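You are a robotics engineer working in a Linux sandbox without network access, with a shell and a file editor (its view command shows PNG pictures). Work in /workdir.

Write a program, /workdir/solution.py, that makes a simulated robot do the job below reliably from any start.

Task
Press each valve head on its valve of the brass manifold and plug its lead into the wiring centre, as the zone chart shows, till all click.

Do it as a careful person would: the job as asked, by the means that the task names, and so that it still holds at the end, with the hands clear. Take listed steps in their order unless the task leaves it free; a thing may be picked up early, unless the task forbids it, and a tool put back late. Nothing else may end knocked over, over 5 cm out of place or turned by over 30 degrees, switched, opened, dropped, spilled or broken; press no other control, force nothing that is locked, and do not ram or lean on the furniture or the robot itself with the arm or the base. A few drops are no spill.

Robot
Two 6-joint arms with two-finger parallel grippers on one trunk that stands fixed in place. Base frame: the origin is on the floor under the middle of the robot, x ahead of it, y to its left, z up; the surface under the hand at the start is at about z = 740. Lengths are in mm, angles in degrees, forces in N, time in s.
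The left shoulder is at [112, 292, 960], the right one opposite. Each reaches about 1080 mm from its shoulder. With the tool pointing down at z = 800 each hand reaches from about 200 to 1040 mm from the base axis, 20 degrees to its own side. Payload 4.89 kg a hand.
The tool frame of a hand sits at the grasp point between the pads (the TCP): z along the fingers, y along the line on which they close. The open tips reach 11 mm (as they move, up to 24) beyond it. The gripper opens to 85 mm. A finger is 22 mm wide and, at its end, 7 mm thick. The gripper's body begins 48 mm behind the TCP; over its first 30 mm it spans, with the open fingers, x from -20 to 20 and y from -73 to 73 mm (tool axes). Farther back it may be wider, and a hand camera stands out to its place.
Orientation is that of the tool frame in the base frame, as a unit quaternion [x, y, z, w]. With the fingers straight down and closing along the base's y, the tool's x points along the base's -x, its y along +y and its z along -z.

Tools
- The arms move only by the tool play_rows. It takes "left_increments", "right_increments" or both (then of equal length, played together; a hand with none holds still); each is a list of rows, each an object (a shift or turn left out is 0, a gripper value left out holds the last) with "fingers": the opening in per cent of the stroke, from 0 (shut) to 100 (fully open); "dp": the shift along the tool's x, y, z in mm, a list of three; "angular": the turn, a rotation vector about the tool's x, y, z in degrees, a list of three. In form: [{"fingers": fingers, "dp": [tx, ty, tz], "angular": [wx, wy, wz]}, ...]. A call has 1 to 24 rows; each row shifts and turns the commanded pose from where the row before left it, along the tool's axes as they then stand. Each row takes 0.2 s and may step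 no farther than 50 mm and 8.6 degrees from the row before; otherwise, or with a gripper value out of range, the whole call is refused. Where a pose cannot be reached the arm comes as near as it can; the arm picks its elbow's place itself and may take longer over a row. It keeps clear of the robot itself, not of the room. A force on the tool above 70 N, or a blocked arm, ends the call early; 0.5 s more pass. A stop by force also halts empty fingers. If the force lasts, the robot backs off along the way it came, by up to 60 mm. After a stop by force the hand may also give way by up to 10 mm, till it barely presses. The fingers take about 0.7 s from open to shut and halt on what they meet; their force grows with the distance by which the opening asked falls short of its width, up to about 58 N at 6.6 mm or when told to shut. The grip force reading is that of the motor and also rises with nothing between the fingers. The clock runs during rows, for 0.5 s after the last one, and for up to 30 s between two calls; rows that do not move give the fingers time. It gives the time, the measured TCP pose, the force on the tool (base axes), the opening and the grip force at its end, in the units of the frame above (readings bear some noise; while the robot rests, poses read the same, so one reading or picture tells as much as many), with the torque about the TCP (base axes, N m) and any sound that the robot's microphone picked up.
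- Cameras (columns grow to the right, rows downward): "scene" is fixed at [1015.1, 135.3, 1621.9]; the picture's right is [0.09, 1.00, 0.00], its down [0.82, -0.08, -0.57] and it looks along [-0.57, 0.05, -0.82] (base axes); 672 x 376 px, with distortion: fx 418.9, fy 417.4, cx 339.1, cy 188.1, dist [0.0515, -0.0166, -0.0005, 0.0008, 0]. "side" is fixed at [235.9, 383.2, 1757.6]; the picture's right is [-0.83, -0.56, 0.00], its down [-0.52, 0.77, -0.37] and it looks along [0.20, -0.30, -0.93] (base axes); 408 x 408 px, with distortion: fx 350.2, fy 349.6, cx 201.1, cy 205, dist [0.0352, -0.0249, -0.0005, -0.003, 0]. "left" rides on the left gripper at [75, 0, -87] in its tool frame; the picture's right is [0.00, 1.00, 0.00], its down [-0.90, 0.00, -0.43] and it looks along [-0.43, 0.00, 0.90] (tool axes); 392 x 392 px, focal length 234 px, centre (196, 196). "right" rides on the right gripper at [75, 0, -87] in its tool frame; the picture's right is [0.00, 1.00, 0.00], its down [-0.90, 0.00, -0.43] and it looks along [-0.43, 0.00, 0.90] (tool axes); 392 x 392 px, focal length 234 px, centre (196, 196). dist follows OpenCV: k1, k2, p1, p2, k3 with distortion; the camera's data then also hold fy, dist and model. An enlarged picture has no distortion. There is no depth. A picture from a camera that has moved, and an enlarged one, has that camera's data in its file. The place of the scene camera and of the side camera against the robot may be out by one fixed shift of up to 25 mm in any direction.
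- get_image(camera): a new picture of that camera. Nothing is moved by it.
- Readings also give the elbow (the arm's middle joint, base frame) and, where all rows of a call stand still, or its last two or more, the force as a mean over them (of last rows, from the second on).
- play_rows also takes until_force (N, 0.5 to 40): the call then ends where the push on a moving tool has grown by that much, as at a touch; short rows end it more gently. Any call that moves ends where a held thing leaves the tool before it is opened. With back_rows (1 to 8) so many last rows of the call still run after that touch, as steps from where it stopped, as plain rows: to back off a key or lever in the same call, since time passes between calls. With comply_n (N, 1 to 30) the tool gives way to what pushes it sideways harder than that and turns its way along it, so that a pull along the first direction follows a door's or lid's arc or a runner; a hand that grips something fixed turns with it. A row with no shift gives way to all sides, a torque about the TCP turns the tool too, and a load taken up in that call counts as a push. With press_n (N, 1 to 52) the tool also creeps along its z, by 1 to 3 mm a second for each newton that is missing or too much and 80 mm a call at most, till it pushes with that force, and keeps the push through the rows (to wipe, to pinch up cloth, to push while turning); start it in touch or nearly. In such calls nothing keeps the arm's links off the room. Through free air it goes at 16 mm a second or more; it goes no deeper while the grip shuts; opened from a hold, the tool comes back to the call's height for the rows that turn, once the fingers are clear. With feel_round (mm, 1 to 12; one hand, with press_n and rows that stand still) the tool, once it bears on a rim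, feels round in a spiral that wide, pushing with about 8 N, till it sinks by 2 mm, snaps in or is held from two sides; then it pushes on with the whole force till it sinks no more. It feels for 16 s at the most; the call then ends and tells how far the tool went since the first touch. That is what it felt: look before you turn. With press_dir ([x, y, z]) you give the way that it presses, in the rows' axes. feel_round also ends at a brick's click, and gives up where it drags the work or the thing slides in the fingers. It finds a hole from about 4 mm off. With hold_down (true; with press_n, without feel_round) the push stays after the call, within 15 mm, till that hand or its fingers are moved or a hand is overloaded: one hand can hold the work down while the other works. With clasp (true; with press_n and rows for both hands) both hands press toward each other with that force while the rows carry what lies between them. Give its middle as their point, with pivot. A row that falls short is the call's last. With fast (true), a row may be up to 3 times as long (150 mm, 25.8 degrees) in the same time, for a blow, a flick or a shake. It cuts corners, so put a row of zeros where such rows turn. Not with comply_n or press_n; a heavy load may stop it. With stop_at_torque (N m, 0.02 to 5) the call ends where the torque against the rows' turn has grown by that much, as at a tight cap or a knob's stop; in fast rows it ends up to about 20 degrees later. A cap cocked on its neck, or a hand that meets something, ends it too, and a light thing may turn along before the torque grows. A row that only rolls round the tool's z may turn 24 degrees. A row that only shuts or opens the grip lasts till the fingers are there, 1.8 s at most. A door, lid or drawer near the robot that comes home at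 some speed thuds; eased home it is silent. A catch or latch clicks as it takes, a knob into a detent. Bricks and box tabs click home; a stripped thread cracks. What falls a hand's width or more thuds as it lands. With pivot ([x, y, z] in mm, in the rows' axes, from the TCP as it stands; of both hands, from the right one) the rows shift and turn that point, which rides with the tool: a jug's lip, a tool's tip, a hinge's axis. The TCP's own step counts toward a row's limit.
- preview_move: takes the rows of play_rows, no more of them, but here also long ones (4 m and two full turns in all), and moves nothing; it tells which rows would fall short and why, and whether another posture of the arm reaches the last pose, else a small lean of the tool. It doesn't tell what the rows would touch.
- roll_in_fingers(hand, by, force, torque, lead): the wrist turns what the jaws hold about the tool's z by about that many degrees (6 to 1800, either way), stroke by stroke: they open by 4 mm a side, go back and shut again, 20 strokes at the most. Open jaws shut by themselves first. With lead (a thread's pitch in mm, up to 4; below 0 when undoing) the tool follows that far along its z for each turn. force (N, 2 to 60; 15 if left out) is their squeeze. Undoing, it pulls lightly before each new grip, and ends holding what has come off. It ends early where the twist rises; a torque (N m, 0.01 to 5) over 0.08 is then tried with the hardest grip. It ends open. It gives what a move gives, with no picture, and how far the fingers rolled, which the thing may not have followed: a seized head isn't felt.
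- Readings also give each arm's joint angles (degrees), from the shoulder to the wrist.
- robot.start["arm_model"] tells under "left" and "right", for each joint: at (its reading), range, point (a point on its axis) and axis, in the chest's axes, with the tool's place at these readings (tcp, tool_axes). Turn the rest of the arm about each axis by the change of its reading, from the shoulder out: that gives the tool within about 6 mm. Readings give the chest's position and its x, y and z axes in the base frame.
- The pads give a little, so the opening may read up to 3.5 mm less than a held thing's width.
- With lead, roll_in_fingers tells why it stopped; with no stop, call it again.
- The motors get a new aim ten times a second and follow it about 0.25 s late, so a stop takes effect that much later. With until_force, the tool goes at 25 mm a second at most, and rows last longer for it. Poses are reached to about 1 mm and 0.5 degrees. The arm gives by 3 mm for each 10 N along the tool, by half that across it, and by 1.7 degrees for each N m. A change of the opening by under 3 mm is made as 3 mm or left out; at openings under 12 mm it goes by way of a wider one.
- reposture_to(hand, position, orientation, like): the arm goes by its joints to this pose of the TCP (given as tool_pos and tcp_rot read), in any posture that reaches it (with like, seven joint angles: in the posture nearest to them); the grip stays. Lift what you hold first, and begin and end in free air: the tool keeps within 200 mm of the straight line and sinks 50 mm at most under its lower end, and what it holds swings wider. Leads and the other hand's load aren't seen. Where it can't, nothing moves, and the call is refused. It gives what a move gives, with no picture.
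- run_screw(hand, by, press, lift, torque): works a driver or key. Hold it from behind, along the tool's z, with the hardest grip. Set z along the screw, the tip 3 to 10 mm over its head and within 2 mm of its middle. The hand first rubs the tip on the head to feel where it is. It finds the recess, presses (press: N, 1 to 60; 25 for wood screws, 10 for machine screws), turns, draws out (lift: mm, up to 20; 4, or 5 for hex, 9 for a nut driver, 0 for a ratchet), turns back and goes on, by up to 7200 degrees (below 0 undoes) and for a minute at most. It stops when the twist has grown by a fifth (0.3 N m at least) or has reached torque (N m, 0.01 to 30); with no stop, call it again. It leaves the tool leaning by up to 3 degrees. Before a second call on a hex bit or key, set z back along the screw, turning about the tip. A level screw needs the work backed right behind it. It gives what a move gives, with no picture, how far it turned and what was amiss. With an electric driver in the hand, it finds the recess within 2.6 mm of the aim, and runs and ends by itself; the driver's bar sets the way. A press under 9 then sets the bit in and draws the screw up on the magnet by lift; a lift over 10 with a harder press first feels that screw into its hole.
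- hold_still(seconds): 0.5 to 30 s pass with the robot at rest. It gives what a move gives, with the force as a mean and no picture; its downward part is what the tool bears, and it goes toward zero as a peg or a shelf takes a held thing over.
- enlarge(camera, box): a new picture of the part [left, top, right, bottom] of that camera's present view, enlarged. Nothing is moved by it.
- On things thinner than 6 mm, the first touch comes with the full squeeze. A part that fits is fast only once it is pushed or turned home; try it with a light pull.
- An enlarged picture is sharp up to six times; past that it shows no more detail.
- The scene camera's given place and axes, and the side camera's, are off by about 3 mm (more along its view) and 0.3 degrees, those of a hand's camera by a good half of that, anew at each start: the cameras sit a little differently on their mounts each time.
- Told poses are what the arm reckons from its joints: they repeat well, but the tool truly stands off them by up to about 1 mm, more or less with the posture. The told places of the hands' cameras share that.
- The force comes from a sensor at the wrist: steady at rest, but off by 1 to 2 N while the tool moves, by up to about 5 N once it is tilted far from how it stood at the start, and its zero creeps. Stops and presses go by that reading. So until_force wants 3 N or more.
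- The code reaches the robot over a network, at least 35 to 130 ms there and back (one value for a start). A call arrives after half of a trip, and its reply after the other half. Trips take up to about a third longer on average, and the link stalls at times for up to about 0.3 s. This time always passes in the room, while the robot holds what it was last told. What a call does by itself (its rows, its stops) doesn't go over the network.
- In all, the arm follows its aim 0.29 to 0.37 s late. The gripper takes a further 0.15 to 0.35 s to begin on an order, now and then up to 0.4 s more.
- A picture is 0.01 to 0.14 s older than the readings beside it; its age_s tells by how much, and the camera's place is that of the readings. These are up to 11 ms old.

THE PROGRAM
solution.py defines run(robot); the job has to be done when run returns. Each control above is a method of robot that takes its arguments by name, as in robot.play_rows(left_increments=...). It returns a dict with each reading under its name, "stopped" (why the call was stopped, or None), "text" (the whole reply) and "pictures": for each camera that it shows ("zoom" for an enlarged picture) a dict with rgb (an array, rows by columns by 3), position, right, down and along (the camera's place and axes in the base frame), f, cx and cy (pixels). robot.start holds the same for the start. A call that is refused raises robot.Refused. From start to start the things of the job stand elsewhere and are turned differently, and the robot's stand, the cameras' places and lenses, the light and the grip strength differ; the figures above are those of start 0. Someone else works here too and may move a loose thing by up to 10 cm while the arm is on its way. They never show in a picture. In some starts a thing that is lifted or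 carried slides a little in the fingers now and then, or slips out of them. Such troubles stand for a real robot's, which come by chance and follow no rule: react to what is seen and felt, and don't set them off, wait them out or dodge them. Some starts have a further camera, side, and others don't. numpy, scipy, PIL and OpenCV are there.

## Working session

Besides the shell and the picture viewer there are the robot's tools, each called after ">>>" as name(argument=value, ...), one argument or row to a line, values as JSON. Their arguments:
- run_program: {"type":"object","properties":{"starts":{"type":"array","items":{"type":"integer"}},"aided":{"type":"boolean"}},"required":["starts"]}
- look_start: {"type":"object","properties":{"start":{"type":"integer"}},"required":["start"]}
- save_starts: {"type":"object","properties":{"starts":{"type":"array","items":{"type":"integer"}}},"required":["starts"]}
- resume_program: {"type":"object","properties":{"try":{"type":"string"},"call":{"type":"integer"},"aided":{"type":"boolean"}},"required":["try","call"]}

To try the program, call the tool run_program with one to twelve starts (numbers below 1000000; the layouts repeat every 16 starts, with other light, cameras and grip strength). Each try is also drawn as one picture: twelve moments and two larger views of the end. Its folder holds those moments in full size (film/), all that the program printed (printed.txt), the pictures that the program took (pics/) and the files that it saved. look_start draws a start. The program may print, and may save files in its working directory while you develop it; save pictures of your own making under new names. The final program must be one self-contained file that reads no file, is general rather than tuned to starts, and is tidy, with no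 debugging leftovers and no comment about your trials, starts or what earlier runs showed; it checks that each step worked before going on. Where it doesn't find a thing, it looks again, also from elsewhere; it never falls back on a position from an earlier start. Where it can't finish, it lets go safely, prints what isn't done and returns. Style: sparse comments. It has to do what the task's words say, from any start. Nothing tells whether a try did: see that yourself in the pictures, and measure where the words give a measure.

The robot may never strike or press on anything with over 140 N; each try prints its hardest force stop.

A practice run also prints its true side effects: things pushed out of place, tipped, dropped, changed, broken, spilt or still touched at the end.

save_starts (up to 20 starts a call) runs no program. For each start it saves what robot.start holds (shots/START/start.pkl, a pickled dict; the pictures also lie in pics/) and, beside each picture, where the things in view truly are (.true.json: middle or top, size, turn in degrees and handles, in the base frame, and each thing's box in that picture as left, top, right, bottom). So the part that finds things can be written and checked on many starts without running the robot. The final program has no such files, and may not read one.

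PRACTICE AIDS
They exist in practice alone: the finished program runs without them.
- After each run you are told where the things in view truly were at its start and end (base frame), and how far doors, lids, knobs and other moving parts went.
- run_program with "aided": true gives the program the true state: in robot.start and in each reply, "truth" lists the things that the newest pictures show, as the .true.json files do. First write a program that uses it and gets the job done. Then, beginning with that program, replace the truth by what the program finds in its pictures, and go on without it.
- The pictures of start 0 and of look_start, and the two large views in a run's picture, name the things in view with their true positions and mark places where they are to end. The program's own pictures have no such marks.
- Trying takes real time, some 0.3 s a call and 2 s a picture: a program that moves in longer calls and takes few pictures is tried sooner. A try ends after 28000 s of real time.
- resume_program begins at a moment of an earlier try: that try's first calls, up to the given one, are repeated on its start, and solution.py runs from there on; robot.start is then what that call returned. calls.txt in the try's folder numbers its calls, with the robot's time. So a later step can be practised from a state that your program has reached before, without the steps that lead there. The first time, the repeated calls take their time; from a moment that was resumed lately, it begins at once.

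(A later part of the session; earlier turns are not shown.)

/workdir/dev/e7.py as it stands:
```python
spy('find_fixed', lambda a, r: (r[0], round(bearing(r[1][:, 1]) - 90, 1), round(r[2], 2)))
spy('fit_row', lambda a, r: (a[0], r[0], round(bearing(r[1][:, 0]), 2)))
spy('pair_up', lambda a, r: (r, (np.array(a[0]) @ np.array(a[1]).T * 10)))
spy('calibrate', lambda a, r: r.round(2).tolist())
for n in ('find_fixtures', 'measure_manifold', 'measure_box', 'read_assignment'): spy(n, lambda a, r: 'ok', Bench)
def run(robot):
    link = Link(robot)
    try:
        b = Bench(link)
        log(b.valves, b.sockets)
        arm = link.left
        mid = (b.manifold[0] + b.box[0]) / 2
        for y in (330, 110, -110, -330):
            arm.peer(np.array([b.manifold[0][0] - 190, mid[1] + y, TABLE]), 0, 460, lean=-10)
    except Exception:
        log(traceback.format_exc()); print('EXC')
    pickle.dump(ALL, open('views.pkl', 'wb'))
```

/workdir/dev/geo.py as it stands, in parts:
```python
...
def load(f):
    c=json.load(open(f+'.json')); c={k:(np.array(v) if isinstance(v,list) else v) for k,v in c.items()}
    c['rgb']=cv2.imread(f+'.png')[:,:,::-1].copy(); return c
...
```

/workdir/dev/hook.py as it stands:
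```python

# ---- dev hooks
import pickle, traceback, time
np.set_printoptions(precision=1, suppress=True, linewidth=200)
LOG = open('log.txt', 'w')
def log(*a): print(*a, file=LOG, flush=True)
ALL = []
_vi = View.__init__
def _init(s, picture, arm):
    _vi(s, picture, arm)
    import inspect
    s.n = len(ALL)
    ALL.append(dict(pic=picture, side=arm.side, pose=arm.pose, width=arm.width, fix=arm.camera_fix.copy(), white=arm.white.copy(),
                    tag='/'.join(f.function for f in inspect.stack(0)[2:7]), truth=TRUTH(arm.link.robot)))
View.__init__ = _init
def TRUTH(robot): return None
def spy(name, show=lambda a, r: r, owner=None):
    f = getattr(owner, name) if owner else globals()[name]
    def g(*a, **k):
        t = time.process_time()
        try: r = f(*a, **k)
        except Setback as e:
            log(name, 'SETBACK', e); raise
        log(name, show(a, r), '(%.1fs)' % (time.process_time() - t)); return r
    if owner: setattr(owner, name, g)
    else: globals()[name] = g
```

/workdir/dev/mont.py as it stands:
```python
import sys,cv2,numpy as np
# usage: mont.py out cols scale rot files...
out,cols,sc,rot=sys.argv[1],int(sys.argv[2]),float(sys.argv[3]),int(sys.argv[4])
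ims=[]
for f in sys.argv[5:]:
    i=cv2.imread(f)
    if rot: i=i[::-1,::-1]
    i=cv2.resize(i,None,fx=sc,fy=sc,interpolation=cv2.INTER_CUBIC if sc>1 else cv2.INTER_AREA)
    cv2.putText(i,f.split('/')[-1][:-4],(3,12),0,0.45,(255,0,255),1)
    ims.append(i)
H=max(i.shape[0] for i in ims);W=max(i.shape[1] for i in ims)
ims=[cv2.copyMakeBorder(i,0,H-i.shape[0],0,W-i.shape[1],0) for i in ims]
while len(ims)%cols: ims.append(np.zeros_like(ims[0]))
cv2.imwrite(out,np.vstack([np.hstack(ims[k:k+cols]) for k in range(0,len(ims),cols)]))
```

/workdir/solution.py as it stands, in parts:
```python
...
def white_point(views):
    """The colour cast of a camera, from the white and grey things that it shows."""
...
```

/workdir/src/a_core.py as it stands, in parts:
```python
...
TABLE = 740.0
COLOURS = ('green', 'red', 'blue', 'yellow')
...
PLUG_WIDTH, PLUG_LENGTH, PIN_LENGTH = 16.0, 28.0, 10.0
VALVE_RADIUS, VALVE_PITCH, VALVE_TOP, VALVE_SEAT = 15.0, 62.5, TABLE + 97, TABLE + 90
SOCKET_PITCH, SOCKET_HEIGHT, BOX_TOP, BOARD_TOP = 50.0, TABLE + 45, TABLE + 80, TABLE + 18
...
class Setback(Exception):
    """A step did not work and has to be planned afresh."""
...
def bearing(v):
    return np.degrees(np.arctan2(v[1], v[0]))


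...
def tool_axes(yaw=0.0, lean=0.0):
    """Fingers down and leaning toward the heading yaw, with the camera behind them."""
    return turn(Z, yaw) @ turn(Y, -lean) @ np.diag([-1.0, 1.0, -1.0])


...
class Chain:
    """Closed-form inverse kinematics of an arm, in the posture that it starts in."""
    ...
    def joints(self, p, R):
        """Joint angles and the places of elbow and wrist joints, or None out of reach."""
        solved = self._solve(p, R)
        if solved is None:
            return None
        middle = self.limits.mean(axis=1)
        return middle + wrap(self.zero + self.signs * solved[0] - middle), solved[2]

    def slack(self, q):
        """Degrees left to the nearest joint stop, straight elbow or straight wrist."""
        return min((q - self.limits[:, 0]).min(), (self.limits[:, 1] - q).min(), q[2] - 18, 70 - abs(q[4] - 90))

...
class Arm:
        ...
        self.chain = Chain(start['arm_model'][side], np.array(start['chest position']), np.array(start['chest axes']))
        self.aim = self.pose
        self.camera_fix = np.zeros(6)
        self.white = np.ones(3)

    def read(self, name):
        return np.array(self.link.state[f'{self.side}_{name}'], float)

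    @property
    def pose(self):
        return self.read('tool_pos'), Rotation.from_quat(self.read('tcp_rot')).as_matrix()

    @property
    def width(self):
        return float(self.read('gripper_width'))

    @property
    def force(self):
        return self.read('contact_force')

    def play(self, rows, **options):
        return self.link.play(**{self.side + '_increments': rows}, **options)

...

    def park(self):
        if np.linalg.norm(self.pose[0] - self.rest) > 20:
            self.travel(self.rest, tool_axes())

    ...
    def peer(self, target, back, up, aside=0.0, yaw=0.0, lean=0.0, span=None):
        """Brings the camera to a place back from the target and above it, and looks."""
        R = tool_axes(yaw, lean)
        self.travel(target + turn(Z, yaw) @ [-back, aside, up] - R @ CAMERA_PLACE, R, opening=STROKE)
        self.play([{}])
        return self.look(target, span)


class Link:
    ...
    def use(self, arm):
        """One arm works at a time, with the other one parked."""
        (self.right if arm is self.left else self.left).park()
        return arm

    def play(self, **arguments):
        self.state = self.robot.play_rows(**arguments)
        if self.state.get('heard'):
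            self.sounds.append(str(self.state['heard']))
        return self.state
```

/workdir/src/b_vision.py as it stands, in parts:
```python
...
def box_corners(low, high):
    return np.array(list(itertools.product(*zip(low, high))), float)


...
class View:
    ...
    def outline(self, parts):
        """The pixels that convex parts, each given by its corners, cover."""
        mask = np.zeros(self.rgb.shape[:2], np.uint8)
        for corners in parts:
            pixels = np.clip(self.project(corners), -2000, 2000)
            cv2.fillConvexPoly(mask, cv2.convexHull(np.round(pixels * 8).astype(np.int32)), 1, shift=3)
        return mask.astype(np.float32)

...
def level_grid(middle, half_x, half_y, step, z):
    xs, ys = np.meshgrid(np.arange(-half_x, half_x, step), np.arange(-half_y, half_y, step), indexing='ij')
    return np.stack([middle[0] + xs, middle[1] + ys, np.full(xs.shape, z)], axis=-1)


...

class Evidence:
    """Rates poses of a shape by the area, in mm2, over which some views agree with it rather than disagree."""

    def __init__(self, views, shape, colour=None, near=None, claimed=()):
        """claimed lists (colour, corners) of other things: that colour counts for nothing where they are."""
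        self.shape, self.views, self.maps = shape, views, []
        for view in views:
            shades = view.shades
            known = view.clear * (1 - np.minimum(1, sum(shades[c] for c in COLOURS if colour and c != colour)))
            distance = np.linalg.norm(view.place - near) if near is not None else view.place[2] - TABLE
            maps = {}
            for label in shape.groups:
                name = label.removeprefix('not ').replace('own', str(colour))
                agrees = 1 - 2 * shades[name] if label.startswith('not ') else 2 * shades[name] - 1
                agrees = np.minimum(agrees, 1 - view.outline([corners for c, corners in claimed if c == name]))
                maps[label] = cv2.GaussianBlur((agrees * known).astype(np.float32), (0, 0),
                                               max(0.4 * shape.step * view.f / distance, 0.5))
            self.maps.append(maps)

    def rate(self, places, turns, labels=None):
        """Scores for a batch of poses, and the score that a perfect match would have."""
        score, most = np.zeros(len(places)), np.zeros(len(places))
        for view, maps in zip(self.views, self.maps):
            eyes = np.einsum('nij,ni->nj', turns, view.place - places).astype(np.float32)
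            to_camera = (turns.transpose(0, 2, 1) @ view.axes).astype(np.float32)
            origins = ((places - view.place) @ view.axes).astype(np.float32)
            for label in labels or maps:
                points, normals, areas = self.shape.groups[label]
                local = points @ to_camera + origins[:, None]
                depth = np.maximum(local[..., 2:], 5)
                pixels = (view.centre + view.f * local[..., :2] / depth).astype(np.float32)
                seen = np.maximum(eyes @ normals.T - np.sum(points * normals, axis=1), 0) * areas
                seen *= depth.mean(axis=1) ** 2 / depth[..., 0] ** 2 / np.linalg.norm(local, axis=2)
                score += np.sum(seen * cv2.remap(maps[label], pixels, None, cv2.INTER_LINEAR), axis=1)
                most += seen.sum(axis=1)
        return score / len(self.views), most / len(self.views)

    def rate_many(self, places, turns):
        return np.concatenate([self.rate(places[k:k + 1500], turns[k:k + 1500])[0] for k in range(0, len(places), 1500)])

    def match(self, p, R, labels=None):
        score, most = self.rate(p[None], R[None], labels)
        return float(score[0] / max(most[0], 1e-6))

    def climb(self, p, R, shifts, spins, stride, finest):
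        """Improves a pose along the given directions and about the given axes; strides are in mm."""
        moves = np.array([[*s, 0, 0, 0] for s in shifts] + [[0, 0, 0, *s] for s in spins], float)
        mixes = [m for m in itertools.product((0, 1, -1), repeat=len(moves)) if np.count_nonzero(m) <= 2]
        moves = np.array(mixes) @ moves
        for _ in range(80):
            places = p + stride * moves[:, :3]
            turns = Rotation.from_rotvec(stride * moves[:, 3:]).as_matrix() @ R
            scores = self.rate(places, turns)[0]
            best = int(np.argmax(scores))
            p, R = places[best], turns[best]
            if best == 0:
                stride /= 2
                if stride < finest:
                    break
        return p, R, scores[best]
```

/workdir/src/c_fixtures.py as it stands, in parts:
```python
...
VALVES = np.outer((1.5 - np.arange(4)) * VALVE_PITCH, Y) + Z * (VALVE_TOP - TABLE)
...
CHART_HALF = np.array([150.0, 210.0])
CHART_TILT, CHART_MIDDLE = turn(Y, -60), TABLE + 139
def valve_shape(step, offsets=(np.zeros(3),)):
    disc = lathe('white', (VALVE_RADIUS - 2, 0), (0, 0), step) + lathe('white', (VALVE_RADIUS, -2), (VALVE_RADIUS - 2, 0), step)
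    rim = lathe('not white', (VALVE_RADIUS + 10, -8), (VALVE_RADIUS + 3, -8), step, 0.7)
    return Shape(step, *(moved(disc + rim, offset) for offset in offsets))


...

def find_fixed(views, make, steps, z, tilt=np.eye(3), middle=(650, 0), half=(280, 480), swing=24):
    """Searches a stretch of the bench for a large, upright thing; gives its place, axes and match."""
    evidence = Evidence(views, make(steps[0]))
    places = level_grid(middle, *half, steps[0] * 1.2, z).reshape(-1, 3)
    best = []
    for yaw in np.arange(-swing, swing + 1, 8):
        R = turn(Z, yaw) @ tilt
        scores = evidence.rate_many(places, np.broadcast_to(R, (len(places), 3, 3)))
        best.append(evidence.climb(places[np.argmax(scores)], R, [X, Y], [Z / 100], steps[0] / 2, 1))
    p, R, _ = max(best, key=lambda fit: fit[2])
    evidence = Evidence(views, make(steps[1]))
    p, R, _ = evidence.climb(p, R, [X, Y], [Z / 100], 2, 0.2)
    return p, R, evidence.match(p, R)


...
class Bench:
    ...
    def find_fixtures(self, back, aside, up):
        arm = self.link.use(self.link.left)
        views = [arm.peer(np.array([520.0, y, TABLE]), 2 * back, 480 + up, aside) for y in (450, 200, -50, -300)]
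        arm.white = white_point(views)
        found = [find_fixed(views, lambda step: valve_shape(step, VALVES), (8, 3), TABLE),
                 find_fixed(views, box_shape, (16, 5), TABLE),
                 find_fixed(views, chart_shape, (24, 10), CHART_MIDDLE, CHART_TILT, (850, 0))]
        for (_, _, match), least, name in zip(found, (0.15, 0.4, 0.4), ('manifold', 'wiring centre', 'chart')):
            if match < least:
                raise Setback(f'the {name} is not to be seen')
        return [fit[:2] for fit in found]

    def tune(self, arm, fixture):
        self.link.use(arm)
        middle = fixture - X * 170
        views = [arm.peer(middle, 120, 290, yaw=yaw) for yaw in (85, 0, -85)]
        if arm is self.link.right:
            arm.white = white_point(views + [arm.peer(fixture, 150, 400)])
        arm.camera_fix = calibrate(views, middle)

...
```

View /workdir/tmp/a.png

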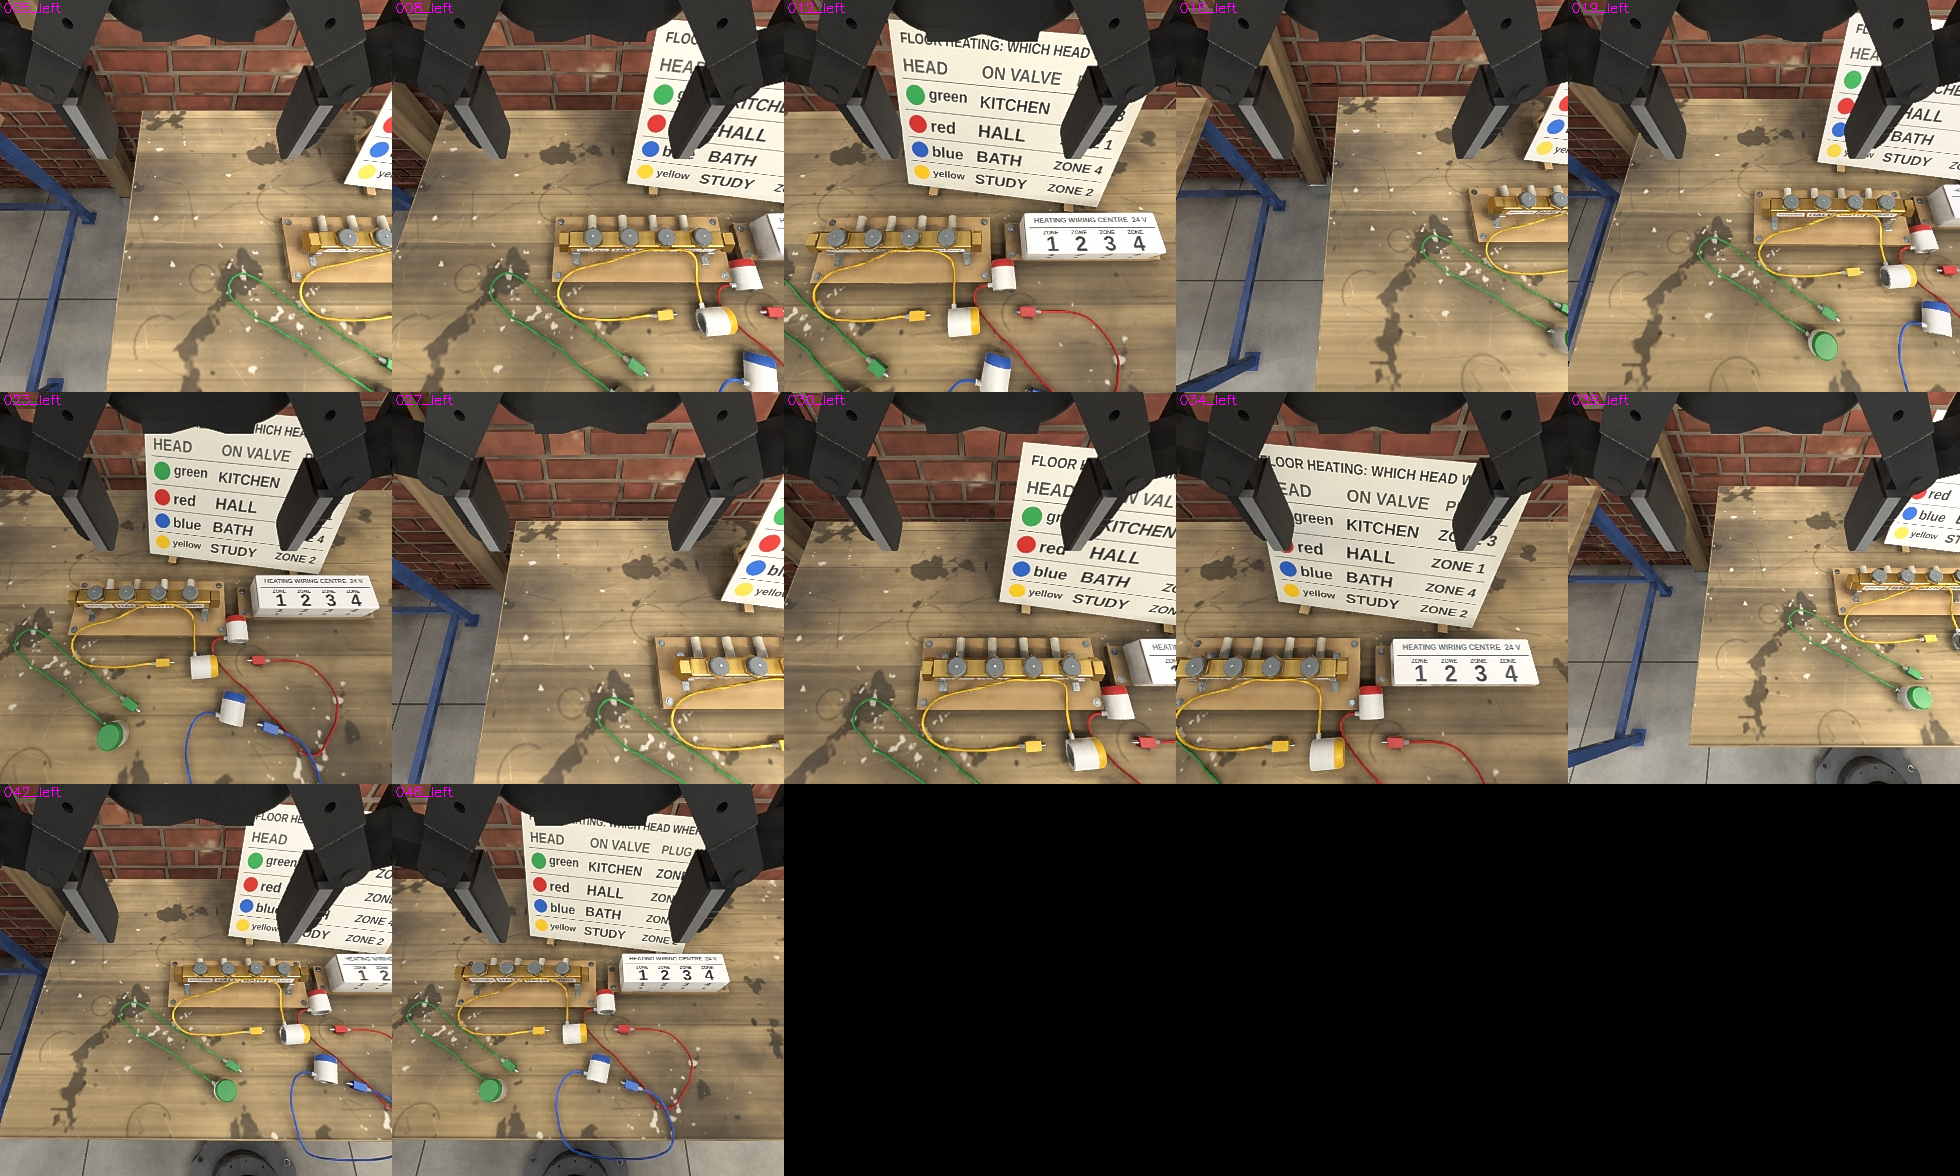

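```bash
cd /workdir; cat > tmp/r.py <<'E'
exec(open('dev/off.py').read())
st=pickle.load(open('shots/0/start.pkl','rb'))
for side in('left','right'):
    ch=Chain(st['arm_model'][side],np.array(st['chest position']),np.array(st['chest axes']))
    print(side,ch.base,ch.upper,ch.fore,ch.hand,ch.wrist,ch.wrist_offset,ch.fore_offset,ch.limits.tolist())
    for z in(760,880,1000,1130):
        print('z',z)
        for x in(230,350,500,625,725):
            row=''
            for y in range(700,-701,-50):
                s=ch.joints(np.array([x,y,z],float),tool_axes())
                row+= ' .' if s is None else (' #' if ch.slack(s[0])>8 else ' -')
            print('%4d'%x,row)
    print('     '+''.join('%-4d'%(y//100) for y in range(700,-701,-100)))
    break
for k in range(16):
    st=pickle.load(open(f'shots/{k}/start.pkl','rb'))
    ch=Chain(st['arm_model']['left'],np.array(st['chest position']),np.array(st['chest axes']))
    print(k,ch.base,st['left_tool_pos'],st['right_tool_pos'],st['chest position'])
E
python3 tmp/r.py
```

```text
left [ 59.9 419.9 959.8] 425.03625302077796 392.0727094983555 242.12437999999995 99.96032007263801 -134.21992000000003 -7.016319999999985 [[-170.0, 170.0], [-95.0, 112.0], [2.0, 164.0], [-66.0, 273.0], [-170.0, 170.0], [-175.0, 175.0]]
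z 760
 230  # - - - - . . - - - - # # # # # # # # # # # # # . . . . .
 350  # # # # # - - - # # # # # # # # # # # # # # # - . . . . .
 500  # # # # # # # # # # # # # # # # # # # # # # . . . . . . .
 625  # # # # # # # # # # # # # # # # # # # # - . . . . . . . .
 725  # # # # # # # # # # # # # # # # # # - . . . . . . . . . .
z 880
 230  # # # # - . . - - # # # # # # # # # # # # # # # . . . . .
 350  # # # # # # # # # # # # # # # # # # # # # # # . . . . . .
 500  # # # # # # # # # # # # # # # # # # # # # # . . . . . . .
 625  # # # # # # # # # # # # # # # # # # # # . . . . . . . . .
 725  # # # # # # # # # # # # # # # # # # - . . . . . . . . . .
z 1000
 230  # # # # # . . # # # # # # # # # # # # # # # # . . . . . .
 350  # # # # # # # # # # # # # # # # # # # # # # - . . . . . .
 500  # # # # # # # # # # # # # # # # # # # # # . . . . . . . .
 625  # # # # # # # # # # # # # # # # # # # - . . . . . . . . .
 725  # # # # # # # # # # # # # # # # # - . . . . . . . . . . .
z 1130
 230  # # # # # . . # # # # # # # # # # # # # # # . . . . . . .
 350  # # # # # # # # # # # # # # # # # # # # # . . . . . . . .
 500  # # # # # # # # # # # # # # # # # # # - . . . . . . . . .
 625  # # # # # # # # # # # # # # # # # - . . . . . . . . . . .
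 725  # # # # # # # # # # # # # # # - . . . . . . . . . . . . .
     7   6   5   4   3   2   1   0   -1  -2  -3  -4  -5  -6  -7  
0 [ 59.9 419.9 959.8] [549.4, 472.9, 1045.3] [555.2, -79.9, 1063.6] [-0.1, -0.1, 959.8]
1 [ 60.1 420.1 959.9] [561.6, 306.6, 1042.0] [515.6, -219.7, 1090.9] [0.1, 0.1, 959.9]
2 [ 60. 420. 960.] [493.4, 266.2, 1120.0] [552.9, -88.4, 1069.0] [0.0, -0.0, 960.0]
3 [ 59.9 420.  960. ] [563.4, 221.9, 1114.8] [617.1, -162.4, 1068.1] [-0.1, 0.0, 960.0]
4 [ 59.9 420.1 960.1] [538.1, 156.4, 1086.4] [682.3, -308.6, 1044.0] [0.1, 0.1, 960.1]
5 [ 59.9 419.8 959.8] [512.1, 228.3, 1076.8] [666.7, -297.8, 1015.9] [0.0, -0.2, 959.8]
6 [ 60.  419.9 960.2] [536.2, 163.8, 1067.5] [585.6, -293.6, 1110.8] [0.2, -0.1, 960.2]
7 [ 60.1 420.  960.1] [571.3, 260.0, 1113.9] [604.4, -239.9, 1032.6] [0.1, -0.0, 960.1]
8 [ 59.9 420.1 960. ] [515.9, 386.2, 1048.0] [565.8, -177.5, 1103.1] [-0.1, 0.1, 960.0]
9 [ 60.  420.  959.9] [615.8, 452.3, 1020.3] [554.9, -81.3, 1111.2] [-0.0, 0.0, 959.9]
10 [ 60.  420.  960.1] [540.9, 309.6, 1035.1] [534.0, -170.3, 1118.9] [-0.0, -0.0, 960.1]
11 [ 59.8 420.  960. ] [545.6, 128.7, 1078.5] [658.5, -466.7, 1102.6] [-0.2, 0.0, 960.0]
12 [ 59.8 420.  960. ] [617.4, 166.4, 1015.3] [517.0, -216.2, 1116.7] [-0.2, 0.0, 960.0]
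13 [ 60.  420.1 960.1] [493.9, 340.2, 1057.1] [550.6, -103.7, 1061.6] [0.0, 0.1, 960.1]
14 [ 60.  419.9 959.9] [548.8, 255.9, 1018.1] [569.6, -258.5, 1096.4] [-0.0, -0.1, 959.9]
15 [ 60.  419.9 959.9] [519.3, 212.3, 1074.8] [519.0, -212.0, 1062.1] [0.0, -0.1, 959.9]
```

```bash
cd /workdir; python3 - <<'E'
s=open('src/a_core.py').read()
s=s.replace('''        (self.right if arm is self.left else self.left).park()
        return arm
''','''        (self.right if arm is self.left else self.left).park()
        return arm

    def scan(self, spots, *viewpoint, **options):
        """Looks at each spot with the arm on its side, beginning with the arm that is out."""
        sweep = sorted(spots, key=lambda spot: spot[1], reverse=self.right.parked)
        return [self.use(self.left if spot[1] > 0 else self.right).peer(spot, *viewpoint, **options) for spot in sweep]
''')
s=s.replace('''    def park(self):
        if np.linalg.norm(self.pose[0] - self.rest) > 20:
''','''    @property
    def parked(self):
        return bool(np.linalg.norm(self.pose[0] - self.rest) < 20)

    def park(self):
        if not self.parked:
''')
open('src/a_core.py','w').write(s)
s=open('src/c_fixtures.py').read()
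s=s.replace('''        arm = self.link.use(self.link.left)
        views = [arm.peer(np.array([520.0, y, TABLE]), 2 * back, 480 + up, aside) for y in (450, 200, -50, -300)]
        arm.white = white_point(views)
''','''        views = self.link.scan([np.array([500.0, y, TABLE]) for y in (300, 80, -80, -300)], 2 * back, 480 + up, aside)
        for arm in self.link.arms:
            arm.white = white_point([view for view in views if view.arm is arm])
''')
s=s.replace('''        if arm is self.link.right:
            arm.white = white_point(views + [arm.peer(fixture, 150, 400)])
''','')
open('src/c_fixtures.py','w').write(s)
s=open('dev/e7.py').read()
s=s.replace('''        arm = link.left
''','').replace('''        for y in (330, 110, -110, -330):
            arm.peer(np.array([b.manifold[0][0] - 190, mid[1] + y, TABLE]), 0, 460, lean=-10)
''','''        link.scan([np.array([b.manifold[0][0] - 170, mid[1] + y, TABLE]) for y in (330, 110, -110, -330)], 0, 440, lean=-10)
''')
open('dev/e7.py','w').write(s)
E
cat src/*.py dev/hook.py dev/e7.py > solution.py; python3 -c "import ast;ast.parse(open('solution.py').read())"
```

```text
(no output)
```

>>> run_program(
  starts=[17,20,26,27],
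)

```text
start 17: the program ran to its end; ended at 82 s after 55 calls; force stops 0; side effects: none; picture: runs/009_start17/film.png
truly, at the start (base frame, mm): green valve lead middle [612.0, 32.0, 753.0]; green valve head middle [674.0, -91.0, 761.0], turned -166.0 degrees; green zone plug middle [513.0, 106.0, 748.0], turned 180.0 degrees; red valve lead middle [511.0, -119.0, 744.0]; red valve head middle [446.0, 53.0, 761.0], turned 176.0 degrees; red zone plug middle [545.0, -64.0, 748.0], turned -11.0 degrees; blue valve lead middle [477.0, -260.0, 744.0]; blue valve head middle [425.0, -75.0, 761.0], turned -85.0 degrees; blue zone plug middle [499.0, -114.0, 748.0], turned -6.0 degrees; yellow valve lead middle [628.0, 304.0, 743.0]; yellow valve head middle [572.0, 138.0, 766.0], turned 170.0 degrees; yellow zone plug middle [624.0, 138.0, 748.0], turned 170.0 degrees; zone chart middle [926.0, -59.0, 876.0], turned -91.0 degrees
truly, at the end (base frame, mm): green valve lead middle [612.0, 32.0, 753.0]; green valve head middle [674.0, -91.0, 761.0], turned -166.0 degrees; green zone plug middle [513.0, 106.0, 748.0], turned 180.0 degrees; red valve lead middle [511.0, -119.0, 744.0]; red valve head middle [446.0, 53.0, 761.0], turned 176.0 degrees; red zone plug middle [545.0, -64.0, 748.0], turned -11.0 degrees; blue valve lead middle [477.0, -260.0, 744.0]; blue valve head middle [425.0, -75.0, 761.0], turned -85.0 degrees; blue zone plug middle [499.0, -114.0, 748.0], turned -6.0 degrees; yellow valve lead middle [628.0, 304.0, 743.0]; yellow valve head middle [572.0, 138.0, 766.0], turned 170.0 degrees; yellow zone plug middle [624.0, 138.0, 748.0], turned 170.0 degrees
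EXC

start 20: the program ran to its end; ended at 149 s after 103 calls; force stops 0; side effects: none; picture: runs/009_start20/film.png
truly, at the start (base frame, mm): green valve lead middle [495.0, 274.0, 743.0]; green valve head middle [380.0, 142.0, 766.0], turned 147.0 degrees; green zone plug middle [428.0, 122.0, 748.0], turned 147.0 degrees; red valve lead middle [449.0, -174.0, 744.0]; red valve head middle [573.0, -92.0, 761.0], turned 92.0 degrees; red zone plug middle [510.0, -134.0, 748.0], turned 0.0 degrees; blue valve lead middle [307.0, -97.0, 727.0]; blue valve head middle [422.0, -74.0, 761.0], turned -103.0 degrees; blue zone plug middle [389.0, -142.0, 748.0], turned -17.0 degrees; yellow valve lead middle [559.0, 130.0, 770.0]; yellow valve head middle [496.0, -21.0, 762.0], turned 4.0 degrees; yellow zone plug middle [505.0, 64.0, 748.0], turned -177.0 degrees; zone chart middle [809.0, -104.0, 876.0], turned -98.0 degrees
truly, at the end (base frame, mm): green valve lead middle [495.0, 274.0, 743.0]; green valve head middle [380.0, 142.0, 766.0], turned 147.0 degrees; green zone plug middle [428.0, 122.0, 748.0], turned 147.0 degrees; red valve lead middle [449.0, -174.0, 744.0]; red valve head middle [573.0, -92.0, 761.0], turned 92.0 degrees; red zone plug middle [510.0, -134.0, 748.0], turned 0.0 degrees; blue valve lead middle [307.0, -97.0, 727.0]; blue valve head middle [422.0, -74.0, 761.0], turned -103.0 degrees; blue zone plug middle [389.0, -142.0, 748.0], turned -17.0 degrees; yellow valve lead middle [559.0, 130.0, 770.0]; yellow valve head middle [496.0, -21.0, 762.0], turned 4.0 degrees; yellow zone plug middle [505.0, 64.0, 748.0], turned -177.0 degrees

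start 26: the program ran to its end; ended at 106 s after 74 calls; force stops 0; side effects: none; picture: runs/009_start26/film.png
truly, at the start (base frame, mm): green valve lead middle [266.0, 173.0, 744.0]; green valve head middle [339.0, 26.0, 761.0], turned 12.0 degrees; green zone plug middle [327.0, 126.0, 748.0], turned 169.0 degrees; red valve lead middle [383.0, -245.0, 744.0]; red valve head middle [472.0, -129.0, 761.0], turned 171.0 degrees; red zone plug middle [410.0, -84.0, 748.0], turned 0.0 degrees; blue valve lead middle [358.0, -125.0, 751.0]; blue valve head middle [237.0, -66.0, 761.0], turned 59.0 degrees; blue zone plug middle [317.0, -111.0, 748.0], turned -2.0 degrees; yellow valve lead middle [331.0, 212.0, 747.0]; yellow valve head middle [248.0, 56.0, 762.0], turned 173.0 degrees; yellow zone plug middle [394.0, 162.0, 748.0], turned -162.0 degrees; zone chart middle [691.0, 0.0, 876.0], turned -91.0 degrees
truly, at the end (base frame, mm): green valve lead middle [266.0, 173.0, 744.0]; green valve head middle [339.0, 26.0, 761.0], turned 12.0 degrees; green zone plug middle [327.0, 126.0, 748.0], turned 169.0 degrees; red valve lead middle [383.0, -245.0, 744.0]; red valve head middle [472.0, -129.0, 761.0], turned 171.0 degrees; red zone plug middle [410.0, -84.0, 748.0], turned 0.0 degrees; blue valve lead middle [358.0, -125.0, 751.0]; blue valve head middle [237.0, -66.0, 761.0], turned 59.0 degrees; blue zone plug middle [317.0, -111.0, 748.0], turned -2.0 degrees; yellow valve lead middle [331.0, 212.0, 747.0]; yellow valve head middle [248.0, 56.0, 762.0], turned 173.0 degrees; yellow zone plug middle [394.0, 162.0, 748.0], turned -162.0 degrees

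start 27: the program ran to its end; ended at 83 s after 54 calls; force stops 0; side effects: none; picture: runs/009_start27/film.png
truly, at the start (base frame, mm): green valve lead middle [455.0, 118.0, 745.0]; green valve head middle [373.0, 2.0, 761.0], turned 109.0 degrees; green zone plug middle [414.0, 79.0, 748.0], turned -169.0 degrees; red valve lead middle [484.0, -303.0, 746.0]; red valve head middle [573.0, -150.0, 761.0], turned 167.0 degrees; red zone plug middle [510.0, -184.0, 748.0], turned 0.0 degrees; blue valve lead middle [417.0, -237.0, 745.0]; blue valve head middle [407.0, -83.0, 762.0], turned -50.0 degrees; blue zone plug middle [357.0, -100.0, 748.0], turned -1.0 degrees; yellow valve lead middle [562.0, 83.0, 757.0]; yellow valve head middle [490.0, -6.0, 761.0], turned -94.0 degrees; yellow zone plug middle [502.0, 60.0, 748.0], turned 170.0 degrees; zone chart middle [854.0, 25.0, 876.0], turned -104.0 degrees
truly, at the end (base frame, mm): green valve lead middle [455.0, 118.0, 745.0]; green valve head middle [373.0, 2.0, 761.0], turned 109.0 degrees; green zone plug middle [414.0, 79.0, 748.0], turned -169.0 degrees; red valve lead middle [484.0, -303.0, 746.0]; red valve head middle [573.0, -150.0, 761.0], turned 167.0 degrees; red zone plug middle [510.0, -184.0, 748.0], turned 0.0 degrees; blue valve lead middle [417.0, -237.0, 745.0]; blue valve head middle [407.0, -83.0, 762.0], turned -50.0 degrees; blue zone plug middle [357.0, -100.0, 748.0], turned -1.0 degrees; yellow valve lead middle [562.0, 83.0, 757.0]; yellow valve head middle [490.0, -6.0, 761.0], turned -94.0 degrees; yellow zone plug middle [502.0, 60.0, 748.0], turned 170.0 degrees
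EXC
```

```bash
cd /workdir; for s in 17 20 26 27; do echo == $s; grep -v '^ *\(File\|\^\|~\|return\|try\|raise\)' runs/009_start$s/log.txt | cut -c1-330; done; python3 dev/mont.py tmp/a.png 5 1.0 1 $(ls runs/009_start20/pics/*zoom.png| head -9) $(ls runs/009_start17/pics/*zoom.png| head -6)
```

```text
== 17
find_fixed (array([727.2, 149.4, 740. ]), np.float64(-0.1), 0.67) (1.6s)
find_fixed (array([ 701.9, -200.3,  740. ]), np.float64(-0.4), 0.57) (1.1s)
find_fixed (array([928.2, -59.3, 879. ]), np.float64(-1.1), 0.21) (0.6s)
find_fixtures SETBACK the chart is not to be seen
find_fixed (array([727.7, 149.4, 740. ]), np.float64(-0.7), 0.58) (1.6s)
find_fixed (array([ 700.4, -200.3,  740. ]), np.float64(-1.1), 0.48) (1.1s)
find_fixed (array([ 776.1, -111.8,  879. ]), np.float64(-0.8), 0.15) (0.6s)
find_fixtures SETBACK the chart is not to be seen
find_fixed (array([727.6, 149.4, 740. ]), np.float64(-0.4), 0.62) (1.5s)
find_fixed (array([ 702.1, -199.3,  740. ]), np.float64(-0.5), 0.66) (1.0s)
find_fixed (array([928.1, -60.3, 879. ]), np.float64(-1.2), 0.3) (0.5s)
find_fixtures SETBACK the chart is not to be seen
find_fixed (array([728. , 149.6, 740. ]), np.float64(-0.9), 0.56) (1.5s)
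find_fixed (array([ 699.1, -198.3,  740. ]), np.float64(-1.2), 0.5) (1.1s)
find_fixed (array([ 774.1, -113.6,  879. ]), np.float64(0.1), 0.19) (0.5s)
find_fixtures SETBACK the chart is not to be seen
Traceback (most recent call last):
<run_path>.Setback: the chart is not to be seen

== 20
find_fixed (array([628. , 100.5, 740. ]), np.float64(-0.3), 0.69) (1.5s)
find_fixed (array([ 601.4, -249.4,  740. ]), np.float64(-0.3), 0.59) (1.2s)
find_fixed (array([ 814.2, -106.1,  879. ]), np.float64(-6.8), 0.31) (0.6s)
find_fixtures SETBACK the chart is not to be seen
find_fixed (array([627.7, 100. , 740. ]), np.float64(-0.3), 0.75) (1.6s)
find_fixed (array([ 603.4, -249.6,  740. ]), np.float64(0.7), 0.56) (1.2s)
find_fixed (array([748.5, -93.6, 879. ]), np.float64(-27.0), 0.22) (0.6s)
find_fixtures SETBACK the chart is not to be seen
find_fixed (array([627. , 100.5, 740. ]), np.float64(-0.1), 0.65) (1.3s)
find_fixed (array([ 600.6, -248.4,  740. ]), np.float64(-0.7), 0.65) (1.0s)
find_fixed (array([ 813.9, -105.1,  879. ]), np.float64(-7.9), 0.43) (0.4s)
find_fixtures ok (2.9s)
calibrate [0.8, -1.57, 0.22, 0.08, -0.02, -0.01] (0.1s)
fit_row ({0: array([624.9, 193.1, 837. ]), 1: array([625. , 131.9, 837. ]), 2: array([624.9,  69.4, 837. ]), 3: array([624.8,   8.1, 837. ])}, array([624.9, 100.6, 740. ]), np.float64(-0.04)) (0.0s)
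measure_manifold ok (0.1s)
calibrate [1.79, -1.98, 4.4, -0.21, -0.07, -0.04] (0.1s)
fit_row ({0: array([ 598.2, -174. ,  785. ]), 1: array([ 598. , -222.9,  785. ]), 2: array([ 598.3, -274.1,  785. ]), 3: array([ 598.2, -322.9,  785. ])}, array([ 598.2, -248.5,  740. ]), np.float64(0.03)) (0.0s)
measure_box ok (0.1s)
pair_up ((0, 1, 2, 3), array([[ 9.8,  1.1, -0.2, -0.7],
       [-1.1,  0.2,  4.1, -1.8],
       [-0.3, -1.3,  9.6, -3.1],
       [ 1.8,  1.2, -0.1,  2.4]])) (0.0s)
pair_up ((2, 0, 3, 1), array([[ 0.9,  5.7,  9.7,  1.1],
       [ 9.7,  3.3,  1.2, -0.6],
       [-2.1, -1.5,  0.6,  9.6],
       [ 3.2,  9.9,  6. , -0.8]])) (0.0s)
read_assignment ok (0.3s)
{'green': array([625. , 194.4, 837. ]), 'red': array([624.9, 131.9, 837. ]), 'blue': array([624.9,  69.4, 837. ]), 'yellow': array([624.9,   6.9, 837. ])} {'green': array([ 598.2, -273.5,  785. ]), 'red': array([ 598.1, -173.5,  785. ]), 'blue': array([ 598.2, -323.5,  785. ]), 'yellow': array([ 598.1, -223.5,  785. ])}
== 26
find_fixed (array([523.9, 149.1, 740. ]), np.float64(-0.3), 0.65) (1.6s)
find_fixed (array([ 498.9, -198.5,  740. ]), np.float64(0.0), 0.62) (1.2s)
find_fixed (array([697.5,  -0.6, 879. ]), np.float64(-0.8), 0.48) (0.5s)
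find_fixtures ok (3.5s)
calibrate [1.4, 0.81, 0.55, 0.02, 0.02, -0.0] (0.1s)
fit_row ({0: array([524.8, 242.8, 837. ]), 1: array([524.9, 181.2, 837. ]), 2: array([524.6, 119.4, 837. ]), 3: array([524.8,  57.6, 837. ])}, array([524.8, 150.3, 740. ]), np.float64(-0.02)) (0.0s)
measure_manifold ok (0.1s)
calibrate [-0.63, 0.14, 0.28, 0.05, -0.06, -0.02] (0.1s)
fit_row ({0: array([ 497.7, -126.1,  785. ]), 1: array([ 497.3, -175.4,  785. ]), 2: array([ 497.4, -226.1,  785. ]), 3: array([ 497.2, -275.4,  785. ])}, array([ 497.4, -200.8,  740. ]), np.float64(-0.15)) (0.0s)
measure_box ok (0.1s)
pair_up ((0, 1, 2, 3), array([[ 9.5, -1.4, -0.4,  1.5],
       [-1. ,  9.9,  4.2, -1.5],
       [-0.4,  4.3, 10. ,  0.1],
       [ 1.7, -1.5,  0.4,  9.9]])) (0.0s)
pair_up ((2, 0, 3, 1), array([[ 0.8,  5.5,  9.8,  0.6],
       [ 9.7,  2.8,  0.9,  0.1],
       [-1. , -1.5,  0.8,  9.8],
       [ 3.4,  9.7,  5.4, -0.5]])) (0.0s)
read_assignment ok (0.3s)
{'green': array([524.8, 244. , 837. ]), 'red': array([524.8, 181.5, 837. ]), 'blue': array([524.7, 119. , 837. ]), 'yellow': array([524.7,  56.5, 837. ])} {'green': array([ 497.3, -225.8,  785. ]), 'red': array([ 497.6, -125.8,  785. ]), 'blue': array([ 497.2, -275.8,  785. ]), 'yellow': array([ 497.5, -175.8,  785. ])}
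== 27
find_fixed (array([627.2,  49.8, 740. ]), np.float64(0.0), 0.67) (1.5s)
find_fixed (array([ 601.4, -300. ,  740. ]), np.float64(-0.1), 0.56) (1.1s)
find_fixed (array([857. ,  22.4, 879. ]), np.float64(-13.6), 0.3) (0.6s)
find_fixtures SETBACK the chart is not to be seen
find_fixed (array([626.7,  49.5, 740. ]), np.float64(-0.1), 0.76) (1.5s)
find_fixed (array([ 604.1, -300.5,  740. ]), np.float64(-0.3), 0.54) (1.2s)
find_fixed (array([857. ,  21.9, 879. ]), np.float64(-14.0), 0.26) (0.5s)
find_fixtures SETBACK the chart is not to be seen
find_fixed (array([625.4,  50. , 740. ]), np.float64(-0.0), 0.7) (1.2s)
find_fixed (array([764.9, -43.1, 740. ]), np.float64(-14.0), 0.59) (1.0s)
find_fixed (array([857.8,  21.9, 879. ]), np.float64(-14.0), 0.38) (0.5s)
find_fixtures SETBACK the chart is not to be seen
find_fixed (array([627.1,  49.8, 740. ]), np.float64(-0.0), 0.77) (1.4s)
find_fixed (array([ 603.1, -300. ,  740. ]), np.float64(-0.2), 0.57) (1.1s)
find_fixed (array([856.7,  22.4, 879. ]), np.float64(-13.6), 0.29) (0.5s)
find_fixtures SETBACK the chart is not to be seen
Traceback (most recent call last):
<run_path>.Setback: the chart is not to be seen
ls: cannot access 'runs/009_start17/pics/*zoom.png': No such file or directory
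```

View /workdir/tmp/a.png

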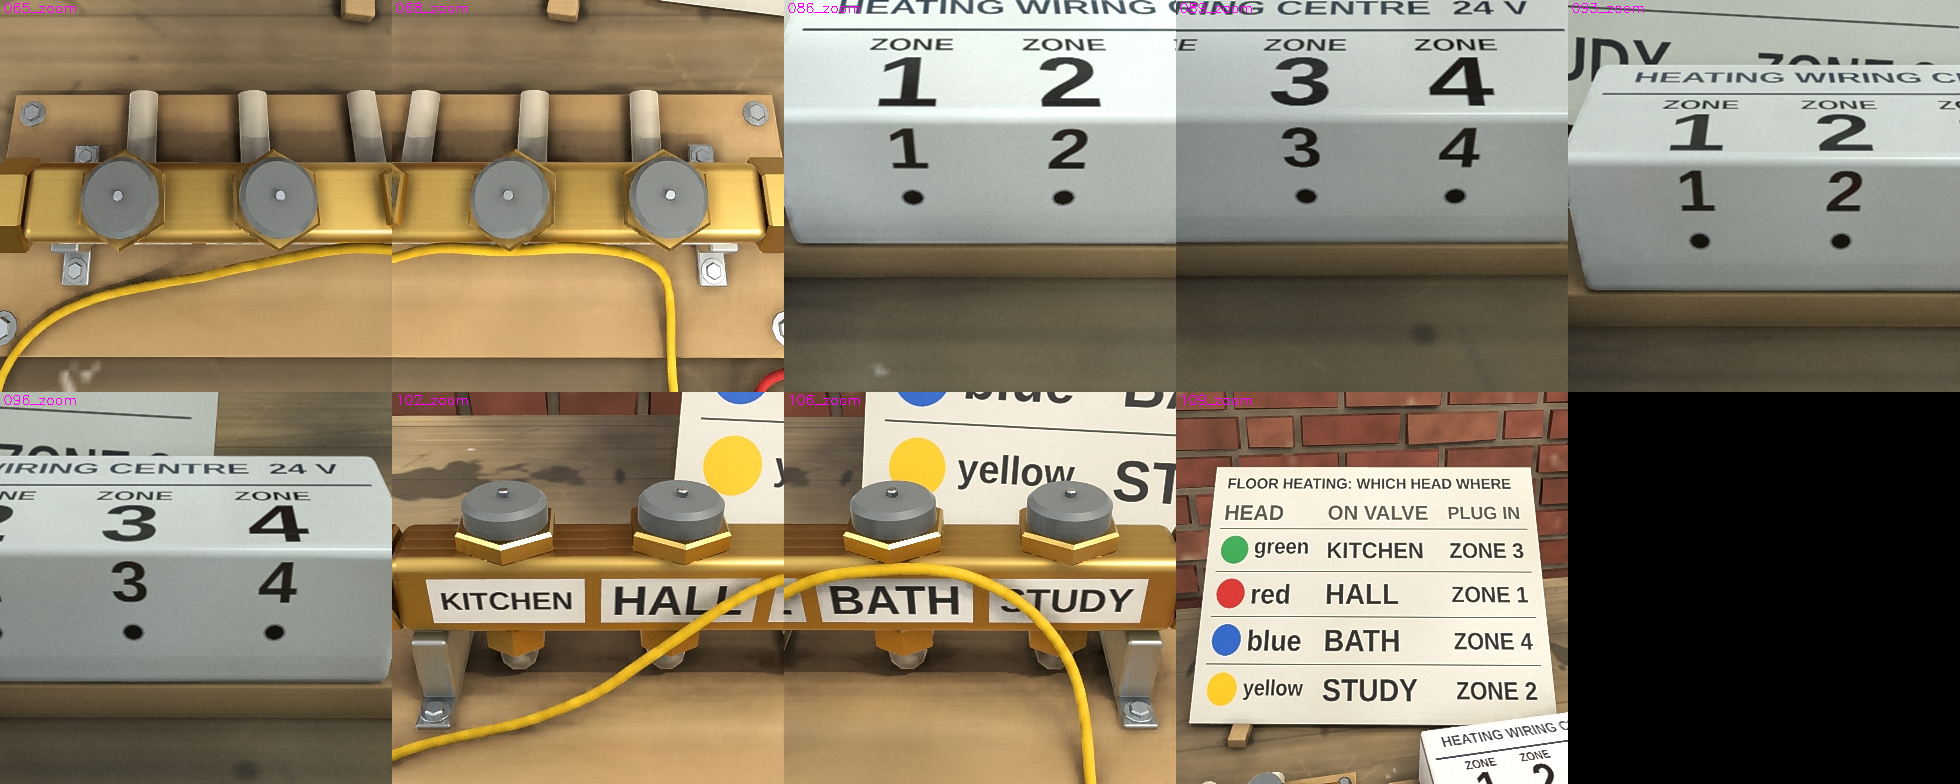

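```bash
cd /workdir; python3 - <<'E'
s=open('src/a_core.py').read()
s=s.replace("15.0, 62.5, TABLE + 97","15.0, 62.0, TABLE + 97")
open('src/a_core.py','w').write(s)
s=open('src/b_vision.py').read()
a=s.index('class Evidence:'); b=s.index('    def climb')
s=s[:a]+'''class Evidence:
    """Rates poses of a shape by the area, in mm2, over which some views agree with it rather than disagree."""

    def __init__(self, views, shape, colour=None, near=None, claimed=()):
        """claimed lists (colour, corners) of other things: that colour counts for nothing where they are."""
        self.shape, self.views, self.near, self.maps, self.known = shape, views, near, [], []
        for view in views:
            shades = view.shades
            known = view.clear * (1 - np.minimum(1, sum(shades[c] for c in COLOURS if colour and c != colour)))
            distance = np.linalg.norm(view.place - near) if near is not None else view.place[2] - TABLE
            maps = {}
            for label in shape.groups:
                name = label.removeprefix('not ').replace('own', str(colour))
                agrees = 1 - 2 * shades[name] if label.startswith('not ') else 2 * shades[name] - 1
                agrees = np.minimum(agrees, 1 - view.outline([corners for c, corners in claimed if c == name]))
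                maps[label] = cv2.GaussianBlur((agrees * known).astype(np.float32), (0, 0),
                                               max(0.4 * shape.step * view.f / distance, 0.5))
            self.maps.append(maps)
            self.known.append(dict.fromkeys(maps, known.astype(np.float32)))

    def tally(self, places, turns, images, labels=None):
        """For a batch of poses, the sum of the images over the shape's visible area, and that area."""
        score, most = np.zeros(len(places)), np.zeros(len(places))
        for view, maps in zip(self.views, images):
            eyes = np.einsum('nij,ni->nj', turns, view.place - places).astype(np.float32)
            to_camera = (turns.transpose(0, 2, 1) @ view.axes).astype(np.float32)
            origins = ((places - view.place) @ view.axes).astype(np.float32)
            for label in labels or maps:
                points, normals, areas = self.shape.groups[label]
                local = points @ to_camera + origins[:, None]
                depth = np.maximum(local[..., 2:], 5)
                pixels = (view.centre + view.f * local[..., :2] / depth).astype(np.float32)
                scale = depth.mean(axis=1) if self.near is None else (self.near - view.place) @ view.axes[:, 2]
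                seen = np.maximum(eyes @ normals.T - np.sum(points * normals, axis=1), 0) * areas
                seen *= scale ** 2 / depth[..., 0] ** 3
                score += np.sum(seen * cv2.remap(maps[label], pixels, None, cv2.INTER_LINEAR), axis=1)
                most += seen.sum(axis=1)
        return score / len(self.views), most / len(self.views)

    def rate(self, places, turns):
        return np.concatenate([self.tally(places[k:k + 1500], turns[k:k + 1500], self.maps)[0]
                               for k in range(0, len(places), 1500)])

    def match(self, p, R, labels=None):
        """From -1 to 1, how well the part of the shape that is in sight agrees."""
        score, most = self.tally(p[None], R[None], self.maps, labels)
        in_sight = self.tally(p[None], R[None], self.known, labels)[0]
        return float(score[0] / max(in_sight[0], 0.5 * most[0] / len(self.views), 1e-6))

'''+s[b:].replace("self.rate(places, turns)[0]","self.rate(places, turns)")
open('src/b_vision.py','w').write(s)
s=open('src/c_fixtures.py').read()
s=s.replace('''def find_fixed(views, make, steps, z, tilt=np.eye(3), middle=(650, 0), half=(280, 480), swing=24):
    """Searches a stretch of the bench for a large, upright thing; gives its place, axes and match."""
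    evidence = Evidence(views, make(steps[0]))
    places = level_grid(middle, *half, steps[0] * 1.2, z).reshape(-1, 3)
    best = []
    for yaw in np.arange(-swing, swing + 1, 8):''','''def chart_corners(p, R):
    return p + box_corners((*-CHART_HALF, 0), (*CHART_HALF, 0)) @ R.T


def find_fixed(name, views, make, steps, middle, tilt=np.eye(3), claimed=()):
    """Searches the bench about middle for a large thing that roughly faces the robot; gives its place and axes."""
    evidence = Evidence(views, make(steps[0]), claimed=claimed)
    places = level_grid(middle, 280, 480, steps[0] * 1.2, middle[2]).reshape(-1, 3)
    best = []
    for yaw in range(-24, 25, 8):''')
s=s.replace("evidence.rate_many(","evidence.rate(")
s=s.replace('''    evidence = Evidence(views, make(steps[1]))
    p, R, _ = evidence.climb(p, R, [X, Y], [Z / 100], 2, 0.2)
    return p, R, evidence.match(p, R)
''','''    evidence = Evidence(views, make(steps[1]), claimed=claimed)
    p, R, _ = evidence.climb(p, R, [X, Y], [Z / 100], 2, 0.2)
    if evidence.match(p, R) < 0.35:
        raise Setback(f'the {name} is not to be seen')
    return p, R
''')
a=s.index("        views = self.link.scan([np.array([500.0"); b=s.index("    def tune")
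s=s[:a]+'''        views = self.link.scan([np.array([500.0, y, TABLE]) for y in (300, 80, -80, -300)], 2 * back, 480 + up, aside)
        ahead = self.link.scan([np.array([400.0, y, TABLE]) for y in (100, -100)], back, 430 + up, aside, lean=45)
        for arm in self.link.arms:
            arm.white = white_point([view for view in views + ahead if view.arm is arm])
        chart = find_fixed('chart', ahead, chart_shape, (24, 10), (850, 0, CHART_MIDDLE), CHART_TILT)
        claimed, middle = [('white', chart_corners(*chart))], (650, 0, TABLE)
        manifold = find_fixed('manifold', views, lambda step: valve_shape(step, VALVES), (8, 3), middle, claimed=claimed)
        return manifold, find_fixed('wiring centre', views, box_shape, (16, 5), middle, claimed=claimed), chart

'''+s[b:]
open('src/c_fixtures.py','w').write(s)
s=open('dev/e7.py').read()
s=s.replace("(r[0], round(bearing(r[1][:, 1]) - 90, 1), round(r[2], 2)))","(r[0], round(bearing(r[1][:, 1]) - 90, 1)))\nspy('match', lambda a, r: round(r, 2), Evidence)")
s=s.replace("(r, (np.array(a[0]) @ np.array(a[1]).T * 10))","(r, (np.array(a[0]) @ np.array(a[1]).T * 10).round().astype(int).tolist())")
s=s.replace("(a[0], r[0],","(np.array(list(a[0].values()))[:, :2].round(1).tolist(), r[0],")
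open('dev/e7.py','w').write(s)
E
cat src/*.py dev/hook.py dev/e7.py > solution.py; python3 -c "import ast;ast.parse(open('solution.py').read())"
```

```text
(no output)
```

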